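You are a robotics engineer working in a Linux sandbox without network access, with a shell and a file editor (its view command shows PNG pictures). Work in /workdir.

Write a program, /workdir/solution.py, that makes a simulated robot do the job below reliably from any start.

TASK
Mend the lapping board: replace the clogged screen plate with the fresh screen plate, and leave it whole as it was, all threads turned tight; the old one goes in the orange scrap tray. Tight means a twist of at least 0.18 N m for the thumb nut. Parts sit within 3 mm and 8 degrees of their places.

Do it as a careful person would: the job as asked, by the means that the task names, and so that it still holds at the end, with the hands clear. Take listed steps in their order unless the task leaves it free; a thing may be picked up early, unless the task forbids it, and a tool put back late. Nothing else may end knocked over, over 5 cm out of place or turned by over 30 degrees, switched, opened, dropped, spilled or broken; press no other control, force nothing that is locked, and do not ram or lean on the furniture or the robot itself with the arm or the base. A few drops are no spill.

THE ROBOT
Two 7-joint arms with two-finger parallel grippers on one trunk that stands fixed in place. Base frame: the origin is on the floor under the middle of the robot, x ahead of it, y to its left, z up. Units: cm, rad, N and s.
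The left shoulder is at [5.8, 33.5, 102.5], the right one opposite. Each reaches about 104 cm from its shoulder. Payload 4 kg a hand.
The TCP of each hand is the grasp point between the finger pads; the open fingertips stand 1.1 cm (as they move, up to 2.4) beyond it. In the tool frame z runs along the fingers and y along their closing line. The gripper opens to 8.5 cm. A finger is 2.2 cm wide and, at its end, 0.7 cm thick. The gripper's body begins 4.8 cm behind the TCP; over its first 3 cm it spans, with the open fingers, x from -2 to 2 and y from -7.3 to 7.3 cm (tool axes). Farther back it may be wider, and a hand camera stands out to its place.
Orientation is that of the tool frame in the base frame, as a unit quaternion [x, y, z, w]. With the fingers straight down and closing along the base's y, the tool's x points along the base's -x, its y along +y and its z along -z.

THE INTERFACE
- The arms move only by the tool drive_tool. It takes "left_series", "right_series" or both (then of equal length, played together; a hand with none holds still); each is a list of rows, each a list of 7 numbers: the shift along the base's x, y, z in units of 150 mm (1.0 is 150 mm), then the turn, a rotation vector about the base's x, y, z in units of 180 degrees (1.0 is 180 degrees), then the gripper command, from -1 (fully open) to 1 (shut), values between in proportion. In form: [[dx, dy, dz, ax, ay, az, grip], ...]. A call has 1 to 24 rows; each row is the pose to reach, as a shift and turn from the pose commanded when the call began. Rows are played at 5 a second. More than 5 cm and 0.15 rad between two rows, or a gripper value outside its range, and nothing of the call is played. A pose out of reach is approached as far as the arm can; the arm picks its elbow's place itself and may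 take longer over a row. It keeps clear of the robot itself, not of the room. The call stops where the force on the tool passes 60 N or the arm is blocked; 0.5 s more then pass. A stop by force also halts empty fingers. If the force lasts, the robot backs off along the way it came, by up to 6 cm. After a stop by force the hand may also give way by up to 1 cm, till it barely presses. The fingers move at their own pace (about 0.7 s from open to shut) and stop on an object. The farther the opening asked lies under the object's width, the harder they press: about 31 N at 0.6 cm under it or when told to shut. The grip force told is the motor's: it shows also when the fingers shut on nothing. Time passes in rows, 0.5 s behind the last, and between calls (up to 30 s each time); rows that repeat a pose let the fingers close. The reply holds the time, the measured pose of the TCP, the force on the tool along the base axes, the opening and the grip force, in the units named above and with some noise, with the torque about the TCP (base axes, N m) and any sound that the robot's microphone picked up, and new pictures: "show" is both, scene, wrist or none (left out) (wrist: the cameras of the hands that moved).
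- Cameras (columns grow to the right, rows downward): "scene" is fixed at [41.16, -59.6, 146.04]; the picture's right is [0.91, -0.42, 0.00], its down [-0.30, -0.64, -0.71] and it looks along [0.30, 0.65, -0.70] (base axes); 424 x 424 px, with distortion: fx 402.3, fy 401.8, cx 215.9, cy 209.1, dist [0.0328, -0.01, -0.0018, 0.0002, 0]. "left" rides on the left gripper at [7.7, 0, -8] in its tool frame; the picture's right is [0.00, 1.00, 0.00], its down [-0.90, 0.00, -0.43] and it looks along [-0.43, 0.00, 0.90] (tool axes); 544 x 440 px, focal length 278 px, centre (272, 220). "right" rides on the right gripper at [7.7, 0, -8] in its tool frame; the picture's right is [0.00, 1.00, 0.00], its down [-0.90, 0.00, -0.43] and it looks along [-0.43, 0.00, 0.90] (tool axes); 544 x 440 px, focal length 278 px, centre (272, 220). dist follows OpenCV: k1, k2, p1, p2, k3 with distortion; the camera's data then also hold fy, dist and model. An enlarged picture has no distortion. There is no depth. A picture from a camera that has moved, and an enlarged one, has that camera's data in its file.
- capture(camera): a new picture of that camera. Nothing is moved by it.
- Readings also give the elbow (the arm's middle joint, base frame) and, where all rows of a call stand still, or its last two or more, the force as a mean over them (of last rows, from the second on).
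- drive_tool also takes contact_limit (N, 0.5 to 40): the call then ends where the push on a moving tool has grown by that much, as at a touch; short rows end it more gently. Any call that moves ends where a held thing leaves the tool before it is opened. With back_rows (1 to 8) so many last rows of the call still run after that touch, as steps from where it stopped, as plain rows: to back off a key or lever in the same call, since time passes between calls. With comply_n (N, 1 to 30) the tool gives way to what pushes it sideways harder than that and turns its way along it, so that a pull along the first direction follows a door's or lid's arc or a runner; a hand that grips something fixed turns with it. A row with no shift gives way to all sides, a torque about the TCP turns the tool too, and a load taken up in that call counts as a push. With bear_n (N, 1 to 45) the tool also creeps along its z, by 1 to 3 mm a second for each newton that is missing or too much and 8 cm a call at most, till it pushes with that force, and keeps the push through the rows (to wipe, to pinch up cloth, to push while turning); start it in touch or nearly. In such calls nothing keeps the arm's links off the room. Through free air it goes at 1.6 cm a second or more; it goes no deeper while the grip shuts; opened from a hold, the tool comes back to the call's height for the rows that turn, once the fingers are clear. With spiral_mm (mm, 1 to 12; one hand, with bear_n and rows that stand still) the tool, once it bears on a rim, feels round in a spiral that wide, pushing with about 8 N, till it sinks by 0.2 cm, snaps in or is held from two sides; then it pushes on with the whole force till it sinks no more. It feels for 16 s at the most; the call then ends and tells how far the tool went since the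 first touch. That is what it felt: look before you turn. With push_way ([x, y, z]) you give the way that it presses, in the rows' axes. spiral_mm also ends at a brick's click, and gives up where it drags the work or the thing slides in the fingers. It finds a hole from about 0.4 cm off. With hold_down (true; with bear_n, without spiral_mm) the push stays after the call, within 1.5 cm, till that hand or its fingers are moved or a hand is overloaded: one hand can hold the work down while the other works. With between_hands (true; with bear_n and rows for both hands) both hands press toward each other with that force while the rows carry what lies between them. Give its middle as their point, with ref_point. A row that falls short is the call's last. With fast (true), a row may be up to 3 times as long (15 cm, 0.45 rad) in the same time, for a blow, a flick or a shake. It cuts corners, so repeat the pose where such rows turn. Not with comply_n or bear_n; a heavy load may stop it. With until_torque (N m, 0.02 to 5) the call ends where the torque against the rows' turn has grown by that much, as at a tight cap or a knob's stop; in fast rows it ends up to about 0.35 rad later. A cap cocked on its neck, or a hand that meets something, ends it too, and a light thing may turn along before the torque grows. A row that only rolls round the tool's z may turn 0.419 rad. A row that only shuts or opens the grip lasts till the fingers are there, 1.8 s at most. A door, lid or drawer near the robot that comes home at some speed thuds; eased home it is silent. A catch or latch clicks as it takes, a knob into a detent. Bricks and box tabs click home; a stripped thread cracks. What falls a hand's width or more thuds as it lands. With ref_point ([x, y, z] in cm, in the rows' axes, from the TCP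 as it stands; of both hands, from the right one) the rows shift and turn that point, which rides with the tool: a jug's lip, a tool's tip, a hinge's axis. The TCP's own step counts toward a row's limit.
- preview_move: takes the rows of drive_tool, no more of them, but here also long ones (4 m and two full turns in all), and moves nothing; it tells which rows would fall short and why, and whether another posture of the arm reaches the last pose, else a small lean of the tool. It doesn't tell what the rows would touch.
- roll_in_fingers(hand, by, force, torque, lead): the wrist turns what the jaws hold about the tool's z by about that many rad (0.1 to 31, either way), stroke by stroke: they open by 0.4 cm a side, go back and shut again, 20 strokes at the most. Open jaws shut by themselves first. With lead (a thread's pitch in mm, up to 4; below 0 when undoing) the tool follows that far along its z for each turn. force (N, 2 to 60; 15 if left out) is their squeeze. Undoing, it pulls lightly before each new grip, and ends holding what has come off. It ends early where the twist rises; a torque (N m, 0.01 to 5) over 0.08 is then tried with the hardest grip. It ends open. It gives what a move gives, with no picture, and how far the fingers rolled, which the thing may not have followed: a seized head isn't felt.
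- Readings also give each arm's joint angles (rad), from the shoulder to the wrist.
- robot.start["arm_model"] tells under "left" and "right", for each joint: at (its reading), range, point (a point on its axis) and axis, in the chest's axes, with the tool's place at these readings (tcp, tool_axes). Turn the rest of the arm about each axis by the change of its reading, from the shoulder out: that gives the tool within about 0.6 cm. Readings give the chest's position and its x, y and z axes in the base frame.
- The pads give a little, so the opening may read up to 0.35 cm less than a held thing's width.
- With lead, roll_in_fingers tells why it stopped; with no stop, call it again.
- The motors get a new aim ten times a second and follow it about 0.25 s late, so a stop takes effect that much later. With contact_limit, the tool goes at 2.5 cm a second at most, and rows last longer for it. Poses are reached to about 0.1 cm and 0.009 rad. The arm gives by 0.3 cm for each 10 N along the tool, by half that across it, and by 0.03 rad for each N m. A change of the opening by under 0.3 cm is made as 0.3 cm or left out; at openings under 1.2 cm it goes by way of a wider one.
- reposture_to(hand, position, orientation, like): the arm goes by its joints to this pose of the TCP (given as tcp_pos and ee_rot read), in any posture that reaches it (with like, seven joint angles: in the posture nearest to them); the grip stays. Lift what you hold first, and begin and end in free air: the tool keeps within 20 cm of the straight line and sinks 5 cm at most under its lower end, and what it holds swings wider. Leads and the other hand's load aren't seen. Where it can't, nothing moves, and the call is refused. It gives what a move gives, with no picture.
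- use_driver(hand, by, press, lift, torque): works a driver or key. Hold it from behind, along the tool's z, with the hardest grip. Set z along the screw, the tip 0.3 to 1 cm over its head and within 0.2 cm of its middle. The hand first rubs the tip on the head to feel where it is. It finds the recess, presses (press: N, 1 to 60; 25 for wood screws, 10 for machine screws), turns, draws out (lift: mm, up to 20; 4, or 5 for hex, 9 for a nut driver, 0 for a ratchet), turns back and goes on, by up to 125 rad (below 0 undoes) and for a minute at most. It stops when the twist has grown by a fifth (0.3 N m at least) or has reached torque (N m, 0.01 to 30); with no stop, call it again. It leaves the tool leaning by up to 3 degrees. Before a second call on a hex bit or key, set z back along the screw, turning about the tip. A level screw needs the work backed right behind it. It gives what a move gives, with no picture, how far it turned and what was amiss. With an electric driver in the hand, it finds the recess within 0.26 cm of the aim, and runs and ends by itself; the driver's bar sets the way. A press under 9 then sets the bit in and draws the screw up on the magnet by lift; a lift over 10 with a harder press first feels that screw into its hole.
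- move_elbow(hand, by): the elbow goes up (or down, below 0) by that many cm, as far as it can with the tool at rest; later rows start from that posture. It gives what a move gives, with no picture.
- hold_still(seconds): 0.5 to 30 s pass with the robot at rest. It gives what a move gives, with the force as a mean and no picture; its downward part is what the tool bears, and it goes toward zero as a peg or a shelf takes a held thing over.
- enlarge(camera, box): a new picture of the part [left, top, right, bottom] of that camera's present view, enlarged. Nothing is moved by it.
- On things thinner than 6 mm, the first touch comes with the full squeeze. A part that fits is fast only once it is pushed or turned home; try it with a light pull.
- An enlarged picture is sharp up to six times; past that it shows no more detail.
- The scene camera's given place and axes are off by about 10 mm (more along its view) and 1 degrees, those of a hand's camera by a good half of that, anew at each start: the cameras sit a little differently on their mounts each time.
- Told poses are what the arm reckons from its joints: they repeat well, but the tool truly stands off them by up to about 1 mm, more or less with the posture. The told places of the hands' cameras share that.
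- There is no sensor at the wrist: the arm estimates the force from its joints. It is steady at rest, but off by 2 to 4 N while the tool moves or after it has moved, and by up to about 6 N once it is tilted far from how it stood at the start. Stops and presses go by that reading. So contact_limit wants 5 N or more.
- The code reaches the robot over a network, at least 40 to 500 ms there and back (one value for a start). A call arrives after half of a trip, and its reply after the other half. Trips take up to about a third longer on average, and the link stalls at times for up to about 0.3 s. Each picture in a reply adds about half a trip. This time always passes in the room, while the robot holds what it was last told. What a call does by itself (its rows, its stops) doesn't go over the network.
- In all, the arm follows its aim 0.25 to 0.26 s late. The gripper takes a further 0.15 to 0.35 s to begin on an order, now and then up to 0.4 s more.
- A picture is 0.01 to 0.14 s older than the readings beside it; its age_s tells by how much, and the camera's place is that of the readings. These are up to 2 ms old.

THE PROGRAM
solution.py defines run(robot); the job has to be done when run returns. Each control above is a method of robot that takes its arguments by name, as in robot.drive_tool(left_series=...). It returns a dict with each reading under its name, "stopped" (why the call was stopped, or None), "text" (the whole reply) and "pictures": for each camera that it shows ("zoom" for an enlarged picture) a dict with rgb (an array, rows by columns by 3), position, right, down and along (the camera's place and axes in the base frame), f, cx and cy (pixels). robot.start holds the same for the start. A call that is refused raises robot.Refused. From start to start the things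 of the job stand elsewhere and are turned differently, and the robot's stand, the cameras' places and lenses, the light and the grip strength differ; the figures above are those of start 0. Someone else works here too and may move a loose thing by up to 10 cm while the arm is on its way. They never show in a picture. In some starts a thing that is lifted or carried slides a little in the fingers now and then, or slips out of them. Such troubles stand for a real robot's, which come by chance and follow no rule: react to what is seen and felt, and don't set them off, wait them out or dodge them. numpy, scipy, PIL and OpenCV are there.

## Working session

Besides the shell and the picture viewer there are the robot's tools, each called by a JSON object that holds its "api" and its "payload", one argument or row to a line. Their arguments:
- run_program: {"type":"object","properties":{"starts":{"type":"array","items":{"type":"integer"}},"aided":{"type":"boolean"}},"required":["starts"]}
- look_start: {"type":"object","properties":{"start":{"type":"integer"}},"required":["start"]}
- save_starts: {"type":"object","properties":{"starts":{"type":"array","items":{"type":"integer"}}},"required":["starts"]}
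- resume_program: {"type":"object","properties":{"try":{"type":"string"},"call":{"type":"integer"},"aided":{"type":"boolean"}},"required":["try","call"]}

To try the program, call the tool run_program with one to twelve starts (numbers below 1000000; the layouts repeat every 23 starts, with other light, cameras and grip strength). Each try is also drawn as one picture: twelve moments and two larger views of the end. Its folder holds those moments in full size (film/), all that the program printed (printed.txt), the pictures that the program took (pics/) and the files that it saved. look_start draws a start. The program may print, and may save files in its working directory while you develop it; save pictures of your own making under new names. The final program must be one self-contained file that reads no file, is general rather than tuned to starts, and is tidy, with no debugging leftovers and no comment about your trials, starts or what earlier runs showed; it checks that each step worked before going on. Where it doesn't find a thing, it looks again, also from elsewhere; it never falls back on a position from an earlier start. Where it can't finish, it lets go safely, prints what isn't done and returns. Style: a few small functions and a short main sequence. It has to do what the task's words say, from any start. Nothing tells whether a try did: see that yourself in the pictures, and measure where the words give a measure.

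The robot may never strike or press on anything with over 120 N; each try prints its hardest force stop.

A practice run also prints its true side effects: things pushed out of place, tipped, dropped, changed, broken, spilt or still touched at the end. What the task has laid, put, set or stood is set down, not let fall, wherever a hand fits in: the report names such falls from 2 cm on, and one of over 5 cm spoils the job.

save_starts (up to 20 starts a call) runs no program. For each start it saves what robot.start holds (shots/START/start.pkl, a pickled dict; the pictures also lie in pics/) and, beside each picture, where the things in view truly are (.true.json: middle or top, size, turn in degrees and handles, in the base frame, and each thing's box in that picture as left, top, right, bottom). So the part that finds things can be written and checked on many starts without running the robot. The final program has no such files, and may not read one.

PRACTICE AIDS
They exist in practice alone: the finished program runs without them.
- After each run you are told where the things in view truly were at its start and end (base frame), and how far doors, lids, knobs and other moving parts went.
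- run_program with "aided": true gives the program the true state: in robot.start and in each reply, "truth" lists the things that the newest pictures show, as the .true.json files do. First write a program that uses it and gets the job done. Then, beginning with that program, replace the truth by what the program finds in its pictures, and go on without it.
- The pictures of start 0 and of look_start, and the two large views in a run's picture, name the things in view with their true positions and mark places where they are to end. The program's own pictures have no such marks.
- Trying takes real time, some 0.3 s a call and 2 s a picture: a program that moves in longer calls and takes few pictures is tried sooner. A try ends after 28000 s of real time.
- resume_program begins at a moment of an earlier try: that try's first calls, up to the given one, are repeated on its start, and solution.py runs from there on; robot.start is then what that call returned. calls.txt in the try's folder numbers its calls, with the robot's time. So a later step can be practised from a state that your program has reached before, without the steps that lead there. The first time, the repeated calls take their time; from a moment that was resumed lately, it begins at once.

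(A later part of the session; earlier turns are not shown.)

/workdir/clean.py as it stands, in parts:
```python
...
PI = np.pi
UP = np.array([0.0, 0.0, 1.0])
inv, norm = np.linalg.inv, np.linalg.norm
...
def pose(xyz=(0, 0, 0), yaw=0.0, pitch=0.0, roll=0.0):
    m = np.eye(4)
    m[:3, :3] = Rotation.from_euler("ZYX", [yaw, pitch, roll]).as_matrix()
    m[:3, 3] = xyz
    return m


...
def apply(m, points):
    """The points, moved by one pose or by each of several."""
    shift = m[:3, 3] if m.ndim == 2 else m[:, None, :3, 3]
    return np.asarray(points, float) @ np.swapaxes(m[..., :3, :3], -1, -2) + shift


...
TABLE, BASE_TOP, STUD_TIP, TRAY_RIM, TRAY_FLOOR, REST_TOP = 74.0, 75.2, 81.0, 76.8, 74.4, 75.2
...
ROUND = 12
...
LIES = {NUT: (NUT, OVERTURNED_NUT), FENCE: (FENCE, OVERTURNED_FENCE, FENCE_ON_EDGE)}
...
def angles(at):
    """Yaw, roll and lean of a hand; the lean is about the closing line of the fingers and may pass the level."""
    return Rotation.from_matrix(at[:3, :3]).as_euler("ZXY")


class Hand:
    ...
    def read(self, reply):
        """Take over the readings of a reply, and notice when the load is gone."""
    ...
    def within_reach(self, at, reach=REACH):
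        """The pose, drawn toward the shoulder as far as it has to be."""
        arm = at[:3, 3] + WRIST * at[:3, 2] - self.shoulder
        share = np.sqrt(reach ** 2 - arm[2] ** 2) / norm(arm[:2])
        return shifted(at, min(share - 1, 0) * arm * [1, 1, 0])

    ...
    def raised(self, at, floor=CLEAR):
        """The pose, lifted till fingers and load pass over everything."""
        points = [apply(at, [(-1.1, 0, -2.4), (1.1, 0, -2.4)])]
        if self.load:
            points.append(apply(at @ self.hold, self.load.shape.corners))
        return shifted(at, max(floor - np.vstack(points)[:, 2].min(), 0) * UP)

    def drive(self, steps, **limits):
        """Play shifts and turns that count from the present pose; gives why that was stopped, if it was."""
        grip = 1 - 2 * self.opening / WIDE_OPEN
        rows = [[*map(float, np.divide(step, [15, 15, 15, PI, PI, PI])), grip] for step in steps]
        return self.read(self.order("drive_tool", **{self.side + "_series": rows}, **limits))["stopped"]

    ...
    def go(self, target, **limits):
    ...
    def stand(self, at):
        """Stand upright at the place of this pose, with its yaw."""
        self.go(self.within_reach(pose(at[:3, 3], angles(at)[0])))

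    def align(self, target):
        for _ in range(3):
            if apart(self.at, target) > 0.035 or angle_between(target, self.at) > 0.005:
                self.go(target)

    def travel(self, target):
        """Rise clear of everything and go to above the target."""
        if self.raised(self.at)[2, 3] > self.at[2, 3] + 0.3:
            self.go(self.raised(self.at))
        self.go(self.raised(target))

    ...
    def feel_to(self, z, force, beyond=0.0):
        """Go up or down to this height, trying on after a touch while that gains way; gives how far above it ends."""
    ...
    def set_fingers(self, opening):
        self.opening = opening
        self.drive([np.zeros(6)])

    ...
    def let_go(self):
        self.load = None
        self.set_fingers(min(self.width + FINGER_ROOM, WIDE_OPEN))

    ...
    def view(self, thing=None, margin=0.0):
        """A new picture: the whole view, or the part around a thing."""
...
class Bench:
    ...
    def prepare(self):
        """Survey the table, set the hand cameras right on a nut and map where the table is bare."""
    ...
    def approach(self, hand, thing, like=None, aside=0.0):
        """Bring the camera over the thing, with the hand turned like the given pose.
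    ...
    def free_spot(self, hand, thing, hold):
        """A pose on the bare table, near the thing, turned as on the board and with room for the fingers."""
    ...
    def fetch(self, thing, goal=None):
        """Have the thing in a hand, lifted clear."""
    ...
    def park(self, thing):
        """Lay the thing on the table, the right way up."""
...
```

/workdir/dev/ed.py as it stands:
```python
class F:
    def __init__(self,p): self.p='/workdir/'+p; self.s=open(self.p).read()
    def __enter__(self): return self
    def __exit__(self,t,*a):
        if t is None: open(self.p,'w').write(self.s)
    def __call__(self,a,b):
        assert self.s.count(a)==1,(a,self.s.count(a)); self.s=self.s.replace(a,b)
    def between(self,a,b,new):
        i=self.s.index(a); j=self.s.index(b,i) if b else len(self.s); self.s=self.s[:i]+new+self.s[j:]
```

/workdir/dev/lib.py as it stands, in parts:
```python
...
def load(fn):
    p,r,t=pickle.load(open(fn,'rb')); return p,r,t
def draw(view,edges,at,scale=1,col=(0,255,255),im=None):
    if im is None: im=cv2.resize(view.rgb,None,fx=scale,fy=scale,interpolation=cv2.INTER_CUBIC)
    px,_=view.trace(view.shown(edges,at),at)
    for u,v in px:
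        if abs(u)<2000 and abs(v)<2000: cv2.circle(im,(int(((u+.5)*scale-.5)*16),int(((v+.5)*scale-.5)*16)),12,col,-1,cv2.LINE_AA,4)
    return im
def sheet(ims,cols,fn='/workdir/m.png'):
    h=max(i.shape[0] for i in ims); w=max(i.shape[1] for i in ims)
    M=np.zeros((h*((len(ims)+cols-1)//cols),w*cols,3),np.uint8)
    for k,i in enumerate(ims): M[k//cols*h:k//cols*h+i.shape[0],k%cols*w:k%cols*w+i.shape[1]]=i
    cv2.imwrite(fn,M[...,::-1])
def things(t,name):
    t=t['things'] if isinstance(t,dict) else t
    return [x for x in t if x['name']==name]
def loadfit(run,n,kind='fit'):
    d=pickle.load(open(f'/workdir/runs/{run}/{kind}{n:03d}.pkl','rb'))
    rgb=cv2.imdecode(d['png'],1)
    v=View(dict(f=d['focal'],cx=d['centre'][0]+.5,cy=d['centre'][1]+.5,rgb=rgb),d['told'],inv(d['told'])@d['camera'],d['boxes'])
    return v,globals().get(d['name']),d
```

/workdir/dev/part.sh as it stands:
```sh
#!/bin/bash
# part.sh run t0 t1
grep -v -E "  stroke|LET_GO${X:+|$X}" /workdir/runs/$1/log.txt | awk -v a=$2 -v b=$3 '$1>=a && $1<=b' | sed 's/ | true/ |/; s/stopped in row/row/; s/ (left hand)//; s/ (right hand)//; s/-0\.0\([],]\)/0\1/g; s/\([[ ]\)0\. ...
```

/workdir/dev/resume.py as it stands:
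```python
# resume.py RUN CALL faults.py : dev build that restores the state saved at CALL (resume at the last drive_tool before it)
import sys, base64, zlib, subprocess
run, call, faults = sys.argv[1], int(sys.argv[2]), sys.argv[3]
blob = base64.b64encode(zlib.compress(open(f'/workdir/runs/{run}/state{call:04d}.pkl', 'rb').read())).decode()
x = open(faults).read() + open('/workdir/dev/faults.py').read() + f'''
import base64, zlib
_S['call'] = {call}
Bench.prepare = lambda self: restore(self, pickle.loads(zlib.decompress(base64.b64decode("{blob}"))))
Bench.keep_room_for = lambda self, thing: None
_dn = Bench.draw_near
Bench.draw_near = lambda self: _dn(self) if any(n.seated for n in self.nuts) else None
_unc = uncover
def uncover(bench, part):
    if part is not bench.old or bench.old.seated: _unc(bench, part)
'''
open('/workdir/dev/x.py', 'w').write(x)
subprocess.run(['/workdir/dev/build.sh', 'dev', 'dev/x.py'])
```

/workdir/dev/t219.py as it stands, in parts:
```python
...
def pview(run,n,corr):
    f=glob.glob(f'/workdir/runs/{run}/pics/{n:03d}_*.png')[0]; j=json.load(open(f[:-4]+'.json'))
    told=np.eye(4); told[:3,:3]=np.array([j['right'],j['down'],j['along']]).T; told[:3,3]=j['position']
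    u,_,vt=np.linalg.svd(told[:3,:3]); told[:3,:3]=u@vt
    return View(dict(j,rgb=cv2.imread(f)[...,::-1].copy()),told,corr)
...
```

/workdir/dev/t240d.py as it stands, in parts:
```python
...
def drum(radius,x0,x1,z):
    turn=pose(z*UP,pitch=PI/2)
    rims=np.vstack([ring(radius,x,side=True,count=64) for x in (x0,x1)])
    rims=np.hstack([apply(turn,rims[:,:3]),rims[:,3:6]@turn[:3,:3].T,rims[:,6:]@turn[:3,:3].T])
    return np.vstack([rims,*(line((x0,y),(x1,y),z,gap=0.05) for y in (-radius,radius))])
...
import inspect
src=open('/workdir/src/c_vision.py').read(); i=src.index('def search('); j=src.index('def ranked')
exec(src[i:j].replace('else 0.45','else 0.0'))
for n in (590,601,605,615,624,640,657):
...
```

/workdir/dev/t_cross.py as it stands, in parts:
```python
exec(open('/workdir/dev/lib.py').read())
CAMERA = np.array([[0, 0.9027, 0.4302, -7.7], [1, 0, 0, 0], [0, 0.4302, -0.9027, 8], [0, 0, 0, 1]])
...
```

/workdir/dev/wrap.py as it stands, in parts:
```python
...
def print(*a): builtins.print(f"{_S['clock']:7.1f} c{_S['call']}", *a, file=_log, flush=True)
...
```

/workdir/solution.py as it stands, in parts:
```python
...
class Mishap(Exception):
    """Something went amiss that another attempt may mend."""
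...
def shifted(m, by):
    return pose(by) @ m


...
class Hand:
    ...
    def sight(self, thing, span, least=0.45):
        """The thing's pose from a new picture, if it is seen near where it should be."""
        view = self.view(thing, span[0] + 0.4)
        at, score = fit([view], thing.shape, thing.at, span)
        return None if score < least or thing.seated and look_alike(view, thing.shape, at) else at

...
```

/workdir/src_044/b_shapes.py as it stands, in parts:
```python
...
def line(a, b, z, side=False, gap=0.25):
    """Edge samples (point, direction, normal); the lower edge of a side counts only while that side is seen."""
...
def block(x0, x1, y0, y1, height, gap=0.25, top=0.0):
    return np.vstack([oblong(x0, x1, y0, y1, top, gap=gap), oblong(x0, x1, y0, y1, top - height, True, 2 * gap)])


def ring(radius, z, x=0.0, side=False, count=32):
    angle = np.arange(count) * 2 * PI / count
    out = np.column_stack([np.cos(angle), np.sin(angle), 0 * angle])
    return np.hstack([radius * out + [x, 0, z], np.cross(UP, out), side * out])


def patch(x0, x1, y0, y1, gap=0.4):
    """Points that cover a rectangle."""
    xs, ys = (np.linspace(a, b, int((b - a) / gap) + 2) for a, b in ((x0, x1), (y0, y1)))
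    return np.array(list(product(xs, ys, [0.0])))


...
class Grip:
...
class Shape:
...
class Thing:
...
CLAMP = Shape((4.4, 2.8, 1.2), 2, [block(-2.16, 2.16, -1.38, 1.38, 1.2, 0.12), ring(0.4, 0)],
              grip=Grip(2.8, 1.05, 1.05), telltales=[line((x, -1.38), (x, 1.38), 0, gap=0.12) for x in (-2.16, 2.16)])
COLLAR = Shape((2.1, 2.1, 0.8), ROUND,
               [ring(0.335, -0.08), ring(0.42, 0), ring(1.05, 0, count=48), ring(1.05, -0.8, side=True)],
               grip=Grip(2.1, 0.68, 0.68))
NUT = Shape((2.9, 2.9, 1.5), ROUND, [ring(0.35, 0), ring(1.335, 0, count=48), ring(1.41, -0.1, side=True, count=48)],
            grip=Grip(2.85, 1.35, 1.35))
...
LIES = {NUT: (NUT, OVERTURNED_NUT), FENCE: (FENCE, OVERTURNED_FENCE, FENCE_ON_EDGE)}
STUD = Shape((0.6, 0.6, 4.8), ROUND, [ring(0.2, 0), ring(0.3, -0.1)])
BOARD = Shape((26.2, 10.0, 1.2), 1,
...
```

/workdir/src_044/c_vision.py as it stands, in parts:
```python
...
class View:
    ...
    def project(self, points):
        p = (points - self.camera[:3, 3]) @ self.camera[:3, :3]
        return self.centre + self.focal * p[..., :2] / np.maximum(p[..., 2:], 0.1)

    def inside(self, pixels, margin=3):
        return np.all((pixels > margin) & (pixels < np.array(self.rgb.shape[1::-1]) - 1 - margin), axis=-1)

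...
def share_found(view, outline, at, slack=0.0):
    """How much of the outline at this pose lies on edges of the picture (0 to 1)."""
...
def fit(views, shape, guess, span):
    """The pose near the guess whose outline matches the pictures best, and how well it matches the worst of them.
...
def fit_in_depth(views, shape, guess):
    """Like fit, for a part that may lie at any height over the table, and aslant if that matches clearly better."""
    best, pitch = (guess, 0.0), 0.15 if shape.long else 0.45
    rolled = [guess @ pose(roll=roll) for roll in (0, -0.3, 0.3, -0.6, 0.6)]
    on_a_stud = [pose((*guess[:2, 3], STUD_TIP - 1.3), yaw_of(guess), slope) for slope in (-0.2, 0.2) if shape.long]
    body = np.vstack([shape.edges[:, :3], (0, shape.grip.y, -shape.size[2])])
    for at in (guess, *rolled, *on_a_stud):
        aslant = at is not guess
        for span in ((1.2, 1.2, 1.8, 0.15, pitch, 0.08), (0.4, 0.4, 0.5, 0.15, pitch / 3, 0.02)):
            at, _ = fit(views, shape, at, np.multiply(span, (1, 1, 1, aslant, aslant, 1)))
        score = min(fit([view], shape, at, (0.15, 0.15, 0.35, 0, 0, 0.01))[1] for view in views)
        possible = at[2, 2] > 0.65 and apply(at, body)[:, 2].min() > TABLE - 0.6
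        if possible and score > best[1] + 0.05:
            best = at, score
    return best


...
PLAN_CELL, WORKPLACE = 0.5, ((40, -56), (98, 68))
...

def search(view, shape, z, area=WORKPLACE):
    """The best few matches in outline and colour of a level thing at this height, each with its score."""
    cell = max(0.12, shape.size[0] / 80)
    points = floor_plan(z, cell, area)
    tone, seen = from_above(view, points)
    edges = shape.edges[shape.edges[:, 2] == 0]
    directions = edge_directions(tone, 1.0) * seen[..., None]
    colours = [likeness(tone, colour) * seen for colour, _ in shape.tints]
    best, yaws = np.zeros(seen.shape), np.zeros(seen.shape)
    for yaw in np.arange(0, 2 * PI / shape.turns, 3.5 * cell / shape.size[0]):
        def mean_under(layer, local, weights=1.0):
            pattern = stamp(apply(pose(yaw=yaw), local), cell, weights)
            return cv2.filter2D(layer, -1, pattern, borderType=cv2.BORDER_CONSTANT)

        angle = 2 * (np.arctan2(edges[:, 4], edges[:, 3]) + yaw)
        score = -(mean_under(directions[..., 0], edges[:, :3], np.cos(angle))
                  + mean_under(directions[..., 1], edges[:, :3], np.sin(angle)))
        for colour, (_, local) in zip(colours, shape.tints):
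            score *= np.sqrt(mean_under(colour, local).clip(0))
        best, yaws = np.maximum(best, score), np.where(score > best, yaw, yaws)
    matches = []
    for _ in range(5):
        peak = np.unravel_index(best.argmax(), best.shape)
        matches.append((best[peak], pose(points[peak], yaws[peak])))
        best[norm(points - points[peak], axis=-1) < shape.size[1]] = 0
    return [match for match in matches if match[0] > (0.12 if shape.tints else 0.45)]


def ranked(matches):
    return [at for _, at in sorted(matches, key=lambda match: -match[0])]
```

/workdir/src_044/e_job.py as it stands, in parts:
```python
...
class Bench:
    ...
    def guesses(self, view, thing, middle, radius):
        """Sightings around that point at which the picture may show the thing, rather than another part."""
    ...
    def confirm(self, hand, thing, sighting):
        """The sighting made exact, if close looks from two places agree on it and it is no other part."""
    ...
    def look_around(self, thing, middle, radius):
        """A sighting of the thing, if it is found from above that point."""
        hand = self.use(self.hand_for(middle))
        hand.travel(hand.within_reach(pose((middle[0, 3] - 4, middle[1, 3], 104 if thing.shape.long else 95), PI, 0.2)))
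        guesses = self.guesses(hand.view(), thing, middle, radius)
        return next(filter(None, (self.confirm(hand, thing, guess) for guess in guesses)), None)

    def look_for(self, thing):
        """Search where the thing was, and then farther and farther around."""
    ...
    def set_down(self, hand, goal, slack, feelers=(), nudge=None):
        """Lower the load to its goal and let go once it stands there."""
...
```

```bash
cd /workdir && cat > /tmp/e1.py <<'EOF'
from ed import F
with F('src/b_shapes.py') as r:
    r('''def patch(x0, x1''','''def drum(radius, x0, x1, z):
    """A cylinder that lies along x, with its axis at this height."""
    rims = np.vstack([ring(radius, x, -z, True, 64) for x in (x0, x1)])
    rims = apply(pose(pitch=PI / 2), rims.reshape(-1, 3)).reshape(rims.shape)
    return np.vstack([rims, *(line((x0, y), (x1, y), z, gap=0.05) for y in (-radius, radius))])


def patch(x0, x1''')
    r('''STUD = Shape(''','''ON_EDGE = {NUT: Shape((1.5, 2.9, 2.9), 1, [drum(1.46, -0.15, 0.65, -1.46), drum(0.765, -0.75, -0.25, -1.46)],
                      grip=Grip(2.85, 1.9, 2.6)),
           COLLAR: Shape((0.8, 2.1, 2.1), 1, [drum(1.05, -0.4, 0.4, -1.05)], grip=Grip(2.1, 1.45, 1.9)),
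           CLAMP: Shape((1.2, 4.4, 2.8), 1, [block(-0.6, 0.6, -2.16, 2.16, 2.76, 0.08)], grip=Grip(4.3, 1.8, 2.5))}
STUD = Shape(''')
EOF
PYTHONPATH=dev python3 /tmp/e1.py
cat > dev/standup.py <<'EOF'

# ---- dev only: stand a small part on its edge with one hand
import dataclasses
for _k, _n in ((NUT, 'NUT_E'), (COLLAR, 'COLLAR_E'), (CLAMP, 'CLAMP_E')): globals()[_n] = ON_EDGE[_k]
CLAMP_X = Shape((2.8, 4.4, 1.2), 2, [block(-1.38, 1.38, -2.16, 2.16, 1.2, 0.12), ring(0.4, 0)], grip=Grip(4.3, 1.05, 1.05))
def stand_up(bench, thing, place=None):
    global LEANS
    kind = thing.kind
    if kind is CLAMP: thing.shape = thing.kind = CLAMP_X; thing.at = thing.at @ pose(yaw=PI / 2)
    keep, LEANS = LEANS, (-0.45,)
    try: hand = bench.fetch(thing)
    finally: LEANS = keep
    e = ON_EDGE[kind]
    g = inv(hand.hold); yaw = angles(g)[0]
    if kind is CLAMP: yaw = PI * round(yaw / PI)
    to_edge = pose((0, 0, -thing.shape.size[2] / 2), yaw) @ pose(pitch=-PI / 2) @ pose(e.size[2] / 2 * UP)
    hand.hold = hand.hold @ to_edge; thing.shape = e; thing.at = hand.at @ hand.hold
    mid = pose(-e.size[2] / 2 * UP); tilt = mid @ pose(pitch=-0.12) @ inv(mid)
    spot = bench.free_spot(hand, thing, hand.hold @ inv(tilt)) if place is None else place(hand, e)
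    target = spot @ tilt @ inv(hand.hold)
    print('NOTE stand up', thing.name, _p(spot), 'hand', _p(target))
    hand.travel(target); hand.align(hand.raised(target))
    print('  gap', hand.feel_to(target[2, 3], 5, beyond=0.4))
    hand.let_go(); hand.drive([np.zeros(6)] * 3)
    hand.go(hand.at @ pose(4 * UP)); hand.travel(hand.at); hand.stand(hand.at)
    thing.shape = thing.kind = kind; thing.at = spot
    return hand
EOF
cat > dev/x11.py <<'EOF'

DROPS, SKIPS, BLIND, SHIFTS = {}, [], [], {}
EOF
cat dev/standup.py >> dev/x11.py
cat >> dev/x11.py <<'EOF'
def keep(view, tag):
    ok, png = cv2.imencode('.png', view.rgb); _S['n'] += 1
    pickle.dump(dict(png=png, told=view.told, camera=view.camera, focal=view.focal, centre=view.centre, boxes=view.boxes, name=tag, truth=_S['truth']), open(f"shot{_S['n']:03d}.pkl", 'wb')); print('shot', _S['n'], tag)
def mend(bench):
    bench.prepare()
    for hand in bench.hands: hand.set_fingers(7.0)
    for thing in (bench.collars[0], bench.nuts[0], bench.collars[1], bench.clamps[1], bench.nuts[1]):
        try:
            hand = stand_up(bench, thing)
            s = Thing(thing.name, ON_EDGE[thing.kind], at=thing.at)
            bench.approach(hand, s); keep(hand.view(s, 2.0), thing.name)
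            bench.approach(hand, s, aside=5); keep(hand.view(s, 1.5), thing.name)
            for x, y in ((0, 0), (-8, 3), (8, -3), (0, 10)):
                hand.travel(hand.within_reach(pose((thing.at[0, 3] + x - 4, thing.at[1, 3] + y, 95), PI, 0.2))); keep(hand.view(), 'over')
        except (Mishap, Trouble) as m:
            print('NOTE failed', m)
            if bench.hand.load: bench.park(bench.hand.load)
    pickle.dump(dict(things=[(t.name, t.at) for t in bench.things], table=bench.table), open('things.pkl', 'wb'))
EOF
python3 dev/resume.py 039_start219 286 dev/x11.py; sed -n 280,290p runs/039_start219/calls.txt; head -3 runs/043_start219/log.txt; sed -n 280,290p runs/043_start219/calls.txt
```

```text
1389 clean.py
280 700.2 s drive_tool
281 700.5 s enlarge
282 702.7 s drive_tool
283 704.2 s drive_tool
284 706.4 s drive_tool
285 708.4 s drive_tool
286 709.7 s drive_tool
287 711.6 s drive_tool
288 711.8 s enlarge
289 713.9 s drive_tool
290 715.2 s drive_tool
  709.7 c286 LOOK_FOR ['fresh screen plate']
  714.1 c288   search1 FRESH_PLATE z=75.3 [(0.24, [71.3, 10.8])] 0.9s
  714.1 c288   search2 FRESH_PLATE z=77.0 [(0.3, [71.3, 11.4])] 0.8s
280 700.2 s drive_tool
281 700.5 s enlarge
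282 702.7 s drive_tool
283 704.2 s drive_tool
284 706.4 s drive_tool
285 708.4 s drive_tool
286 709.7 s drive_tool
287 714.1 s drive_tool
288 714.4 s capture
289 718.3 s drive_tool
290 718.5 s enlarge
```

{"api": "resume_program", "payload": {
  "try": "039_start219",
  "call": 286,
  "aided": true
}}

```text
start 219: the program ran to its end; ended at 973 s after 139 calls; force stops 0; side effects: none; picture: runs/045_start219/film.png
truly, at the start (base frame, cm): lapping board middle [71.5, 11.3, 77.5], turned -107.0 degrees; fresh screen plate middle [77.6, 37.7, 75.6], turned -17.0 degrees; guide fence middle [71.5, 11.3, 78.0], turned -107.0 degrees; screen clamp middle [74.5, 20.9, 77.6], turned -107.0 degrees; nylon collar middle [74.5, 20.9, 79.4], turned -107.0 degrees; screen clamp middle [68.6, 1.8, 77.6], turned -107.0 degrees; nylon collar middle [68.6, 1.8, 79.4], turned -107.0 degrees; thumb nut middle [74.5, 20.9, 80.5], turned -107.0 degrees; thumb nut middle [68.6, 1.8, 80.5], turned -107.0 degrees; clogged screen plate middle [71.5, 11.3, 76.6], turned -107.0 degrees; orange scrap tray top [69.5, -20.0, 74.4], turned -90.0 degrees; scrap tray middle [69.5, -20.0, 75.4], turned -90.0 degrees; wax band pattern middle [64.9, -38.7, 76.3], turned -90.0 degrees; wax signet pattern middle [69.5, -38.7, 76.4], turned -90.0 degrees; wax band pattern middle [64.9, -42.9, 76.3], turned -90.0 degrees; wax bezel pattern middle [74.1, -38.7, 76.6], turned -90.0 degrees
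truly, at the end (base frame, cm):
```

```bash
cd /workdir && W=200 dev/part.sh 045_start219 0 9999 | grep -v "  fit" | head -80
```

```text
  711.7 c288   plan nylon collar left [0.51,-0.89,1.92] [120.0,-25.8,0] 0.0s
  727.8 c296 TAKE ['nylon collar','[0.11,0,-2.48] [-117.5,-12.6,-22.7]']
  727.8 c296 NOTE failed the fingers have not got the nylon collar
  727.8 c296   plan thumb nut left [0,-1.01,1.22] [90.0,-25.8,0] 0.0s
  744.4 c305 TAKE ['thumb nut','[0.42,0,-1.73] [-90.0,0,-25.8]']
  744.4 c306   -> left [69.98,29.37,76.88] [90.0,-25.1,0.1] w 2.85 gf 31.1 stretch 66.6
  750.2 c307   spot thumb nut [59.0,33.5,76.9] [165.0,0,0]
  750.2 c307 NOTE stand up thumb nut [59.0,33.5,76.9] [165.0,0,0] hand [57.09,34.01,76.83] [165.0,57.3,0]
  762.0 c310    stop left [57.17,34.03,76.84] F [1.3,3.3,1.1] w 2.85 row 22: contact
  762.0 c310   gap 0.014736556854600735
  763.5 c311   -> [57.16,34.02,76.84] [165.1,57.4,0.1] [-0.986,1.443,-0.956,2.374,-0.005,-1.002,1.288]
  769.5 c315 STAND ['[53.85,34.88,84.58] [164.6,57.4,-0.2]']
  773.1 c316   -> left [53.94,34.93,84.53] [164.8,0.1,-0.2] [0.305,0.667,0.543,1.696,-0.421,0.894,0.674]
  774.9 c318 shot 1 thumb nut
  776.8 c320 shot 2 thumb nut
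  779.0 c322 shot 3 over
  781.4 c324 shot 4 over
  784.0 c326 shot 5 over
  786.5 c328 shot 6 over
  786.5 c328   plan nylon collar left [0.27,0.99,1.92] [-105.0,-25.8,0] 0.0s
  803.8 c336 TAKE ['nylon collar','[0.12,0,-2.2] [103.6,-6.5,25.0]']
  803.8 c337   -> left [65.24,-5.99,76.73] [-104.9,-25.7,-0.3] w 1.95 gf 31.5 stretch 68.4
  809.7 c338   spot nylon collar [64.5,-8.5,76.1] [150.0,0,0]
  809.7 c338 NOTE stand up nylon collar [64.5,-8.5,76.1] [150.0,0,0] hand [62.61,-7.41,76.39] [150.0,57.3,0]
  824.6 c343    stop left [62.64,-7.41,76.47] F [0.3,1.4,-1.1] w 1.95 row 22: contact
  824.6 c343   gap 0.07920672725356326
  826.0 c344   -> [62.55,-7.38,76.45] [149.7,57.3,-0.3] [0.787,1.044,0.162,1.871,-0.112,-0.749,-0.131]
  831.8 c348 STAND ['[59.69,-5.61,84.54] [149.7,57.3,-0.3]']
  835.0 c349   -> left [59.71,-5.63,84.51] [149.9,0.4,0.2] [0.667,1.019,0.127,0.846,-0.117,1.276,-0.04]
  836.3 c351 shot 7 nylon collar
  838.3 c353 shot 8 nylon collar
  841.1 c355 shot 9 over
  843.3 c357 shot 10 over
  845.8 c359 shot 11 over
  848.4 c361 shot 12 over
  848.4 c361   plan screen clamp right [-0.94,0,1.37] [0,-25.8,0] 0.0s
  869.2 c369 TAKE ['screen clamp','[0.23,0,-1.63] [0,25.8,0]']
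  869.2 c370   -> right [71.0,-9.42,76.57] [90.1,-25.6,-0.1] w 4.4 gf 30.2 stretch 66.1
  875.1 c371   spot screen clamp [78.5,-8.0,76.8] [142.5,0,0]
  875.1 c371 NOTE stand up screen clamp [78.5,-8.0,76.8] [142.5,0,0] hand [77.04,-6.88,76.55] [142.5,57.3,0]
  883.4 c373    stop right [77.14,-6.91,79.5] F [0.8,-0.1,2.7] w 4.4 row 16: contact
  884.8 c374    stop right [77.14,-6.88,79.41] F [0.4,0,0.5] w 4.4 row 3: contact
  884.8 c374   gap 2.860258646742693
  886.4 c375   -> [77.13,-6.92,79.52] [142.4,56.8,-0.6] [1.035,1.419,0.99,0.965,0.023,0.778,-1.525]
  891.9 c379 STAND ['[74.39,-4.93,84.54] [142.4,57.4,-0.2]']
  894.9 c380   -> right [71.62,-6.06,84.51] [142.6,-0.1,-0.1] [0.456,1.223,0.401,0.405,-0.379,1.543,-0.956]
  897.9 c382 shot 13 screen clamp
  899.9 c384 shot 14 screen clamp
  902.3 c386 shot 15 over
  904.5 c388 shot 16 over
  907.1 c390 shot 17 over
  909.5 c392 shot 18 over
  909.5 c392   plan thumb nut right [0.71,-0.71,1.22] [135.0,-25.8,0] 0.0s
  923.5 c398 TAKE ['thumb nut','[0.43,0,-1.48] [-132.0,-17.9,-18.9]']
  923.5 c399   -> right [58.76,-3.15,76.65] [135.2,-25.8,-0.1] w 2.8 gf 30.9 stretch 65.9
  929.3 c400   spot thumb nut [59.5,-2.0,76.9] [-157.5,0,0]
  929.3 c400 NOTE stand up thumb nut [59.5,-2.0,76.9] [-157.5,0,0] hand [57.87,-2.67,76.7] [-157.5,57.3,0]
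  943.8 c405    stop right [57.9,-2.74,76.61] F [1.4,-1.1,0.5] w 2.8 row 23: contact
  943.8 c405   gap -0.09096916787051157
  945.1 c406   -> [57.84,-2.72,76.62] [-157.3,57.7,-0.4] [1.033,1.103,0.557,2.189,-0.01,-0.995,-0.597]
  951.0 c410 STAND ['[54.81,-4.09,84.51] [-157.2,57.8,-0.2]']
  954.2 c411   -> right [54.8,-4.07,84.46] [-157.3,-0.3,-0.1] [0.407,0.815,-0.236,1.318,0.194,1.037,-0.274]
  955.9 c413 shot 19 thumb nut
  957.9 c415 shot 20 thumb nut
  960.4 c417 shot 21 over
  962.6 c419 shot 22 over
  965.2 c421 shot 23 over
  967.5 c423 shot 24 over
  967.5 c423 The board is mended.
  973.3 c425 joints left [-1.08,0.16,-1.1,0.4,-1.07,-1.03,-1.47] [0.93,1.44,0.69,2.51,0.32,1.53,1.55]
  973.3 c425 joints right [-0.22,0.16,-0.27,0.39,-0.83,-1.05,-1.54] [1.11,1.42,1.01,2.34,0.23,1.54,0.67]
  973.3 c425 END cpu 5
```

```bash
cd /workdir && cat > /tmp/v.py <<'EOF'
exec(open('/workdir/dev/lib.py').read())
import sys
run=sys.argv[1]; ims=[]
for n in map(int,sys.argv[3:]):
    v,_,d=loadfit(run,n,'shot'); im=cv2.resize(v.rgb,None,fx=.7,fy=.7,interpolation=cv2.INTER_AREA); cv2.putText(im,str(n),(3,14),0,.5,(255,0,255),1); ims.append(im)
    if d['name']!='over': print(n,[(x['centre'],x['tilt']) for x in things(d['truth'],d['name'])])
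sheet(ims,int(sys.argv[2]))
EOF
cp /tmp/v.py dev/shots.py; python3 dev/shots.py 045_start219 4 1 2 3 6 7 8 9 10 13 14 15 19
```

```text
1 [([58.9, 33.9, 75.5], 90)]
2 [([58.9, 33.9, 75.5], 90)]
7 [([63.8, 33.3, 74.4], 0), ([64.2, -8.5, 75.0], 90)]
8 [([63.8, 33.3, 74.4], 0), ([64.2, -8.5, 75.0], 90)]
13 [([83.0, 11.1, 74.6], 0), ([71.0, -8.5, 74.6], 0)]
14 [([83.0, 11.1, 74.6], 0), ([71.0, -8.5, 74.6], 0)]
19 [([58.1, -2.5, 74.7], 0)]
```

View /workdir/m.png

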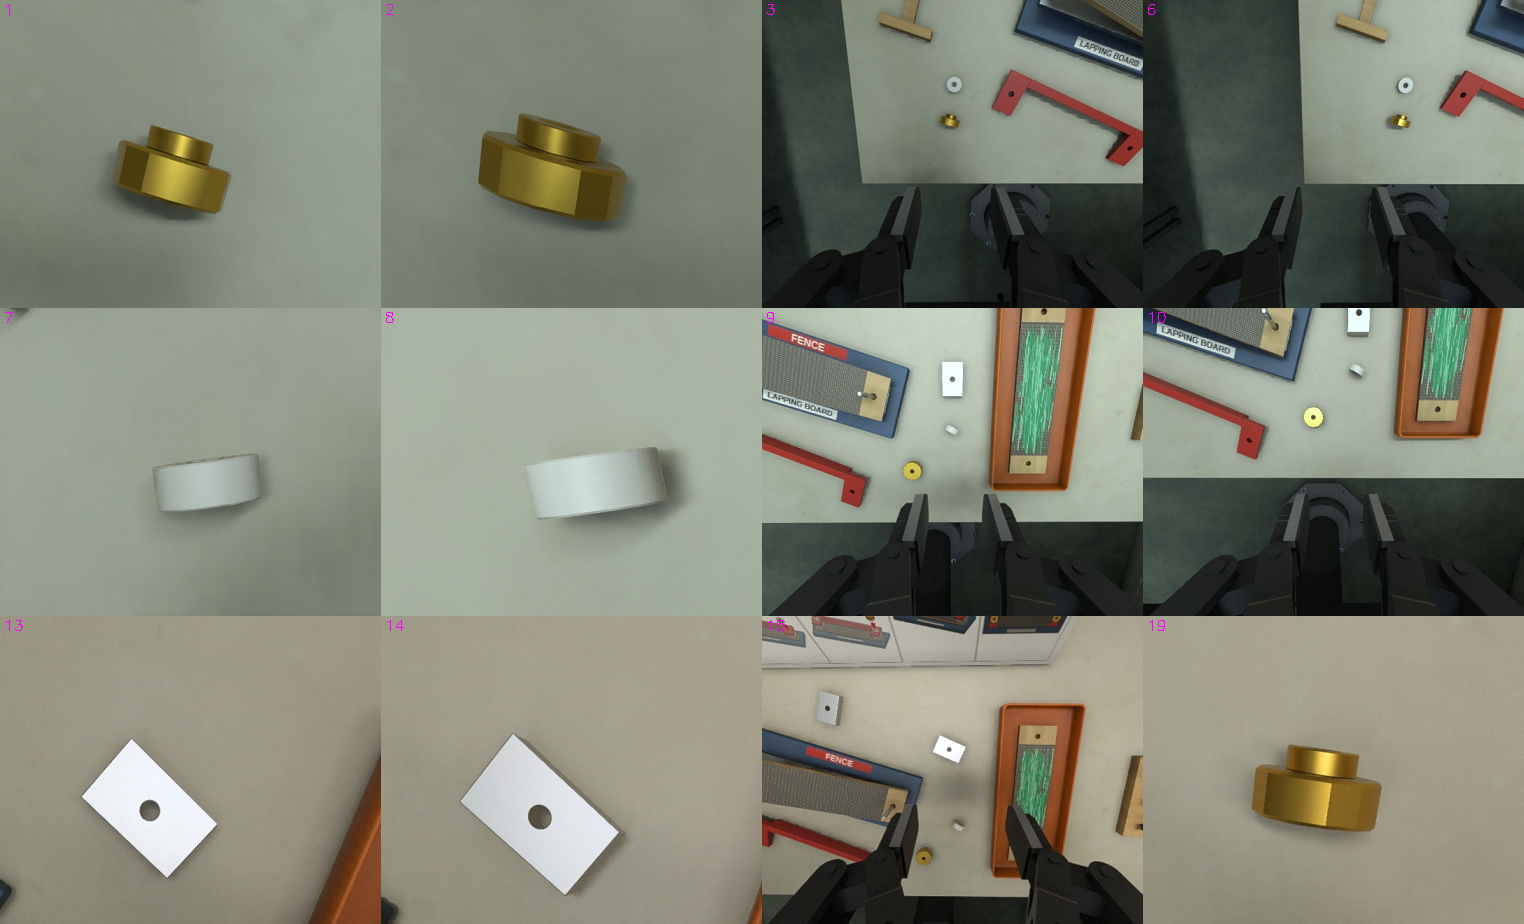

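```bash
cd /workdir && cat > dev/t_edge.py <<'EOF'
exec(open('/workdir/dev/lib.py').read())
import time, dataclasses
run='045_start219'
P=lambda at:(np.round(at[:3,3],2).tolist(),np.round(np.degrees(Rotation.from_matrix(at[:3,:3]).as_euler('ZYX')),1).tolist())
src=open('/workdir/src/c_vision.py').read(); i=src.index('def search('); j=src.index('def ranked')
exec(src[i:j].replace('else 0.45','else 0.0'))
cases=[(NUT,(58.9,33.9,75.5),(3,4,5,6)),(COLLAR,(64.2,-8.5,75.0),(9,10,11,12,15,17,18,21,22,23,24)),(NUT,(59.5,-2,75.5),(21,22,23,24))]
for kind,true,ns in cases:
    for n in ns:
        v,_,d=loadfit(run,n,'shot'); c=v.camera[:3,3]; dd=c-true; z=TABLE+kind.size[2]+.5
        p=c+(np.array(true)+.3*UP-c)*(c[2]-z)/(c[2]-true[2]-.3)
        if not v.inside(v.project(p)): continue
        out=[]
        for sh in (kind,Shape(kind.size,ROUND,[ring(r*kind.size[0]/2,0) for r in (.4,.7,1)])):
            mid=np.array([c[0]+2,c[1]]); al=search(v,sh,z,(mid-19,mid+19)); near=search(v,sh,z,(p[:2]-2.2,p[:2]+2.2))[0]
            out.append(f"{near[0]:.2f} off {norm(near[1][:2,3]-p[:2]):.1f} top {[round(float(s),2) for s,a in al]}")
        print(n,(dd[:2]/dd[2]).round(2),*out,sep=' | ')
for kind,ns,true in ((NUT,(1,2),(58.9,33.9)),(COLLAR,(7,8),(64.2,-8.5)),(NUT,(19,20),(59.5,-2))):
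    vs=[loadfit(run,n,'shot')[0] for n in ns]; sh=ON_EDGE[kind]
    at,s=fit(vs[:1],sh,pose((true[0]+.6,true[1]-.5,TABLE+kind.size[2]+.5),1.0),(1.2,1.2,1.5,0,0,PI)); print(P(at),round(s,2))
    at,s=fit_in_depth(vs,sh,at); print('  deep',P(at),round(s,2),'flat',[round(fit_in_depth(vs,k,pose((*true,75.5)))[1],2) for k in LIES.get(kind,[kind])])
EOF
python3 dev/t_edge.py
```

```text
3 | [ 0.07 -0.  ] | 0.56 off 0.2 top [0.68, 0.64, 0.43, 0.32, 0.29] | 0.46 off 0.2 top [0.69, 0.54, 0.35, 0.31, 0.31]
4 | [-0.21  0.1 ] | 0.51 off 0.1 top [0.68, 0.63, 0.41, 0.31, 0.27] | 0.47 off 0.1 top [0.7, 0.56, 0.31, 0.26, 0.26]
5 | [ 0.36 -0.11] | 0.36 off 0.4 top [0.71, 0.52, 0.36, 0.32, 0.28] | 0.28 off 0.4 top [0.74, 0.42, 0.35, 0.32, 0.3]
6 | [0.07 0.35] | 0.46 off 0.2 top [0.68, 0.57, 0.4, 0.29, 0.26] | 0.42 off 0.7 top [0.71, 0.54, 0.32, 0.31, 0.3]
9 | [0.08 0.01] | 0.53 off 0.1 top [0.66, 0.5, 0.38, 0.38, 0.34] | 0.49 off 0.1 top [0.52, 0.47, 0.37, 0.35, 0.35]
10 | [-0.2   0.11] | 0.47 off 0.2 top [0.5, 0.42, 0.4, 0.39, 0.31] | 0.45 off 0.2 top [0.39, 0.38, 0.38, 0.37, 0.3]
11 | [ 0.27 -0.02] | 0.41 off 0.3 top [0.45, 0.43, 0.35, 0.35, 0.34] | 0.38 off 0.2 top [0.42, 0.41, 0.36, 0.36, 0.34]
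12 | [0.08 0.36] | 0.48 off 0.2 top [0.65, 0.49, 0.4, 0.39, 0.39] | 0.44 off 0.2 top [0.45, 0.44, 0.37, 0.37, 0.36]
15 | [0.55 0.04] | 0.32 off 0.6 top [0.37, 0.35, 0.34, 0.34, 0.33] | 0.33 off 0.2 top [0.37, 0.37, 0.34, 0.34, 0.33]
17 | [ 0.65 -0.12] | 0.41 off 0.7 top [0.57, 0.53, 0.41, 0.38, 0.37] | 0.44 off 0.7 top [0.58, 0.54, 0.42, 0.4, 0.37]
18 | [0.46 0.32] | 0.16 off 1.2 top [0.35, 0.34, 0.34, 0.34, 0.34] | 0.17 off 1.3 top [0.39, 0.38, 0.36, 0.35, 0.33]
21 | [-0.08  0.23] | 0.44 off 0.2 top [0.4, 0.4, 0.38, 0.34, 0.34] | 0.43 off 0.2 top [0.44, 0.39, 0.37, 0.33, 0.31]
22 | [-0.35  0.34] | 0.48 off 0.5 top [0.49, 0.45, 0.37, 0.29, 0.26] | 0.42 off 0.6 top [0.42, 0.42, 0.33, 0.28, 0.26]
23 | [0.19 0.14] | 0.44 off 0.1 top [0.43, 0.41, 0.38, 0.35, 0.34] | 0.41 off 0.1 top [0.4, 0.4, 0.36, 0.34, 0.34]
24 | [-0.08  0.57] | 0.36 off 0.3 top [0.46, 0.4, 0.38, 0.36, 0.33] | 0.35 off 0.3 top [0.45, 0.37, 0.35, 0.35, 0.34]
21 | [0.08 0.02] | 0.43 off 0.5 top [0.48, 0.42, 0.38, 0.33, 0.31] | 0.33 off 0.4 top [0.38, 0.38, 0.31, 0.31, 0.28]
22 | [-0.2   0.12] | 0.50 off 0.4 top [0.54, 0.47, 0.34, 0.27, 0.26] | 0.46 off 0.4 top [0.5, 0.4, 0.29, 0.25, 0.24]
23 | [ 0.35 -0.08] | 0.34 off 0.2 top [0.46, 0.45, 0.45, 0.42, 0.4] | 0.31 off 0.1 top [0.42, 0.4, 0.33, 0.31, 0.3]
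24 | [0.07 0.36] | 0.42 off 0.5 top [0.45, 0.42, 0.39, 0.36, 0.36] | 0.35 off 1.0 top [0.43, 0.35, 0.32, 0.29, 0.29]
([59.0, 33.9, 76.24], [164.7, 0.0, 0.0]) 0.66
  deep ([58.79, 33.1, 76.92], [165.0, -0.6, -27.5]) 0.65 flat [np.float64(0.26), np.float64(0.24)]
([64.28, -8.5, 75.66], [-28.1, 0.0, 0.0]) 0.72
  deep ([64.28, -8.49, 75.78], [-28.5, 0.0, 0.0]) 0.6 flat [0.0]
([59.27, -1.89, 76.5], [-157.4, 0.0, 0.0]) 0.61
  deep ([59.29, -1.91, 77.16], [-157.2, 0.0, 0.0]) 0.61 flat [np.float64(0.27), np.float64(0.22)]
```

```bash
cd /workdir && cat > /tmp/e2.py <<'EOF'
from ed import F
with F('src/b_shapes.py') as r:
    r(''',
           CLAMP: Shape((1.2, 4.4, 2.8), 1, [block(-0.6, 0.6, -2.16, 2.16, 2.76, 0.08)], grip=Grip(4.3, 1.8, 2.5))}''','}')
    r('Grip(2.85, 1.9, 2.6)','Grip(2.85, 2.1, 2.7)')
    r('Grip(2.1, 1.45, 1.9)','Grip(2.1, 1.65, 2.0)')
with F('src/c_vision.py') as r:
    r('def search(view, shape, z, area=WORKPLACE):','def search(view, shape, z, area=WORKPLACE, least=0.45):')
    r('(0.12 if shape.tints else 0.45)','(0.12 if shape.tints else least)')
with F('src/e_job.py') as r:
    r('def guesses(self, view, thing, middle, radius):','def guesses(self, view, thing, middle, radius, least):')
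    r('''                matches += [(score, Thing(thing.name, shape, at=at)) for score, at in search(view, shape, z, area)]
''','''                found = search(view, shape, z, area, least)
                matches += [(score, Thing(thing.name, shape, at=at)) for score, at in found]
''')
    r('''        shape, loose = sighting.shape, bool(sighting.shape.grip)
        self.approach(hand, sighting)
        sighting.at = hand.sight(sighting, (1.6, 1.6, 2.2 * loose, 0, 0, 0.2), least=0.3)
''','''        shape, loose, on_edge = sighting.shape, bool(sighting.shape.grip), sighting.shape in ON_EDGE.values()
        self.approach(hand, sighting)
        sighting.at = hand.sight(sighting, (1.6, 1.6, 2.2 * loose, 0, 0, PI if on_edge else 0.2), least=0.3)
''')
    r('''        if loose:
            fits =''','''        if on_edge:
            at, score = fit(views, shape, sighting.at, (0.5, 0.5, 2.0, 0, 0, 0.1))
        elif loose:
            fits =''')
    r('''    def look_around(self, thing, middle, radius):
        """A sighting of the thing, if it is found from above that point."""''','''    def look_around(self, thing, middle, radius, on_edge=None):
        """A sighting of the thing, if it is found from above that point; on its edge, it matches its outline less."""''')
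    r('''        guesses = self.guesses(hand.view(), thing, middle, radius)
        return next(filter(None, (self.confirm(hand, thing, guess) for guess in guesses)), None)
''','''        guesses = self.guesses(hand.view(), thing, middle, radius, 0.38 if on_edge else 0.45)
        sightings = (Thing(thing.name, on_edge or guess.shape, at=guess.at) for guess in guesses)
        return next(filter(None, (self.confirm(hand, thing, sighting) for sighting in sightings)), None)
''')
    r('''"""Search where the thing was, and then farther and farther around."""''','''"""Search where the thing was, and then farther and farther around; at last for it on its edge."""''')
    r('''        finds = (self.look_around(thing, shifted(thing.at, (x, y, 0)), 18) for x, y in places)
''','''        rounds = (None, ON_EDGE[thing.kind]) if thing.kind in ON_EDGE else (None,)
        finds = (self.look_around(thing, shifted(thing.at, (x, y, 0)), 18, lie) for lie in rounds for x, y in places)
''')
    r('''    def park(self, thing):
        """Lay the thing on the table, the right way up."""
        hand = self.fetch(thing)
''','''    def lay_flat(self, thing):
        """Take a round part that stands on its edge, and set it down aslant so that it sinks onto a face."""
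        hand, middle = self.fetch(thing), pose(-thing.shape.size[2] / 2 * UP)
        lean = 0.7 if angles(hand.at)[2] < 0.3 else -0.7
        tilt = middle @ pose(pitch=lean * np.sign(hand.hold[0, 0])) @ inv(middle)
        self.set_down(hand, self.free_spot(hand, thing, hand.hold @ inv(tilt)) @ tilt, 0.7)
        thing.lost = True
        self.look_for(thing)

    def park(self, thing):
        """Lay the thing on the table, the right way up."""
        if thing.shape in ON_EDGE.values():
            self.lay_flat(thing)
        if thing.shape in ON_EDGE.values():
            raise Mishap(f"the {thing.name} still stands on its edge")
        hand = self.fetch(thing)
''')
EOF
PYTHONPATH=dev python3 /tmp/e2.py && dev/build.sh && awk 'length>120' solution.py; cp clean_044.py solution.py
cat > dev/t_edge2.py <<'EOF'
__name__='x'; exec(open('/workdir/dev/t240.py').read())
L,R=pickle.load(open('/workdir/dev/cal240.pkl','rb'))
rng=np.random.default_rng(0)
def conf(vs,kind,guess):
    sh=ON_EDGE[kind]; at,s1=fit(vs[:1],sh,guess,(1.6,1.6,2.2,0,0,PI))
    at,s=fit(vs,sh,at,(0.5,0.5,2.0,0,0,0.1)); mesh=np.mean([share_found(v,ring(0.58,0),at) for v in vs])
    return f"{s1:.2f} {s:.2f} mesh {mesh:.2f} {P(at)}",at
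pos=[(NUT,[loadfit('045_start219',n,'shot')[0] for n in (1,2)],(58.9,33.9)),(COLLAR,[loadfit('045_start219',n,'shot')[0] for n in (7,8)],(64.2,-8.5)),(NUT,[loadfit('045_start219',n,'shot')[0] for n in (19,20)],(59.5,-2))]
pos+=[(NUT,[pview(run,n,c) for n in pair],(60.4,-12)) for pair,c in (((596,598),R),((611,613),R),((626,628),L))]
for kind,vs,xy in pos:
    for z in (TABLE+kind.size[2]+.5,TABLE+kind.size[2]+.5,78.5):
        print('pos',kind.size[0],conf(vs,kind,pose((*(xy+rng.uniform(-.7,.7,2)),z),rng.uniform(-3,3)))[0])
def centre(vs):
    A=[];b=[]
    for v in vs:
        d=v.camera[:3,:3]@np.r_[(np.array([272,220])-v.centre)/v.focal,1]; d/=norm(d); M=np.eye(3)-np.outer(d,d); A.append(M); b.append(M@v.camera[:3,3])
    return np.linalg.lstsq(np.vstack(A),np.hstack(b),rcond=None)[0]
ims=[]
for pair,c in (((592,594),R),((607,609),R),((617,619),R),((642,644),R),((647,649),R),((651,653),R),((659,661),L)):
    vs=[pview(run,n,c) for n in pair]; g=pose(centre(vs))
    for kind in (NUT,COLLAR):
        t,at=conf(vs,kind,g); print('neg',pair,kind.size[0],t); ims.append(cv2.resize(draw(vs[0],ON_EDGE[kind].edges,at),None,fx=.55,fy=.55))
sheet(ims,5)
EOF
python3 dev/t_edge2.py
```

```text
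1406 clean.py
pos 2.9 0.46 0.36 mesh 0.16 ([58.52, 33.95, 77.14], [-15.44, 0.0, 0.0])
pos 2.9 0.43 0.36 mesh 0.18 ([58.52, 33.95, 77.14], [-15.17, 0.0, 0.0])
pos 2.9 0.44 0.36 mesh 0.17 ([58.52, 33.95, 77.14], [-15.3, 0.0, 0.0])
pos 2.1 0.72 0.51 mesh 0.12 ([64.28, -8.49, 75.78], [151.49, 0.0, 0.0])
pos 2.1 0.72 0.51 mesh 0.12 ([64.28, -8.49, 75.78], [-28.51, 0.0, 0.0])
pos 2.1 0.72 0.51 mesh 0.12 ([64.28, -8.49, 75.78], [-28.51, 0.0, 0.0])
pos 2.9 0.60 0.56 mesh 0.16 ([59.29, -1.91, 77.16], [-157.2, 0.0, 0.0])
pos 2.9 0.60 0.56 mesh 0.16 ([59.29, -1.91, 77.16], [-157.21, 0.0, 0.0])
pos 2.9 0.47 0.56 mesh 0.16 ([59.29, -1.91, 77.16], [-157.2, 0.0, 0.0])
pos 2.9 0.39 0.24 mesh 0.11 ([62.23, -10.51, 72.52], [170.11, 0.0, 0.0])
pos 2.9 0.40 0.27 mesh 0.11 ([61.99, -11.98, 72.24], [170.44, 0.0, 0.0])
pos 2.9 0.39 0.27 mesh 0.12 ([61.99, -11.99, 72.25], [170.41, 0.0, 0.0])
pos 2.9 0.38 0.23 mesh 0.12 ([61.94, -12.26, 72.11], [170.17, 0.0, 0.0])
pos 2.9 0.40 0.22 mesh 0.11 ([61.93, -12.33, 72.04], [169.89, 0.0, 0.0])
pos 2.9 0.34 0.22 mesh 0.13 ([61.94, -11.79, 72.97], [166.65, 0.0, 0.0])
pos 2.9 0.43 0.23 mesh 0.18 ([61.88, -12.02, 71.86], [169.2, 0.0, 0.0])
pos 2.9 0.41 0.25 mesh 0.25 ([61.55, -12.92, 75.71], [165.8, 0.0, 0.0])
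pos 2.9 0.41 0.27 mesh 0.17 ([61.58, -13.05, 75.6], [168.56, 0.0, 0.0])
neg (592, 594) 2.9 0.27 0.21 mesh 0.12 ([65.91, -17.03, 76.88], [-102.98, 0.0, 0.0])
neg (592, 594) 2.1 0.34 0.28 mesh 0.16 ([68.24, -17.2, 79.29], [-98.13, 0.0, 0.0])
neg (607, 609) 2.9 0.26 0.17 mesh 0.09 ([65.8, -16.65, 71.64], [48.29, 0.0, 0.0])
neg (607, 609) 2.1 0.19 0.25 mesh 0.21 ([65.64, -15.1, 73.34], [-177.87, 0.0, 0.0])
neg (617, 619) 2.9 0.44 0.26 mesh 0.15 ([67.06, -16.01, 88.49], [81.93, 0.0, 0.0])
neg (617, 619) 2.1 0.57 0.36 mesh 0.12 ([65.87, -16.66, 83.48], [-98.53, 0.0, 0.0])
neg (642, 644) 2.9 0.35 0.23 mesh 0.13 ([66.45, -16.83, 80.24], [-97.47, 0.0, 0.0])
neg (642, 644) 2.1 0.53 0.27 mesh 0.19 ([67.81, -17.17, 81.72], [81.37, 0.0, 0.0])
neg (647, 649) 2.9 0.79 0.20 mesh 0.53 ([72.77, -58.83, -1148.95], [172.41, 0.0, 0.0])
neg (647, 649) 2.1 0.82 0.26 mesh 0.59 ([72.97, -58.33, -1148.95], [171.14, 0.0, 0.0])
neg (651, 653) 2.9 0.00 0.00 mesh 0.00 ([74.86, -48.42, 111.36], [0.0, 0.0, 0.0])
neg (651, 653) 2.1 0.00 0.00 mesh 0.00 ([74.86, -48.42, 111.36], [0.0, 0.0, 0.0])
neg (659, 661) 2.9 0.51 0.35 mesh 0.18 ([63.81, -8.16, 80.02], [171.96, 0.0, 0.0])
neg (659, 661) 2.1 0.72 0.39 mesh 0.36 ([63.33, -8.88, 85.06], [171.55, 0.0, 0.0])
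```

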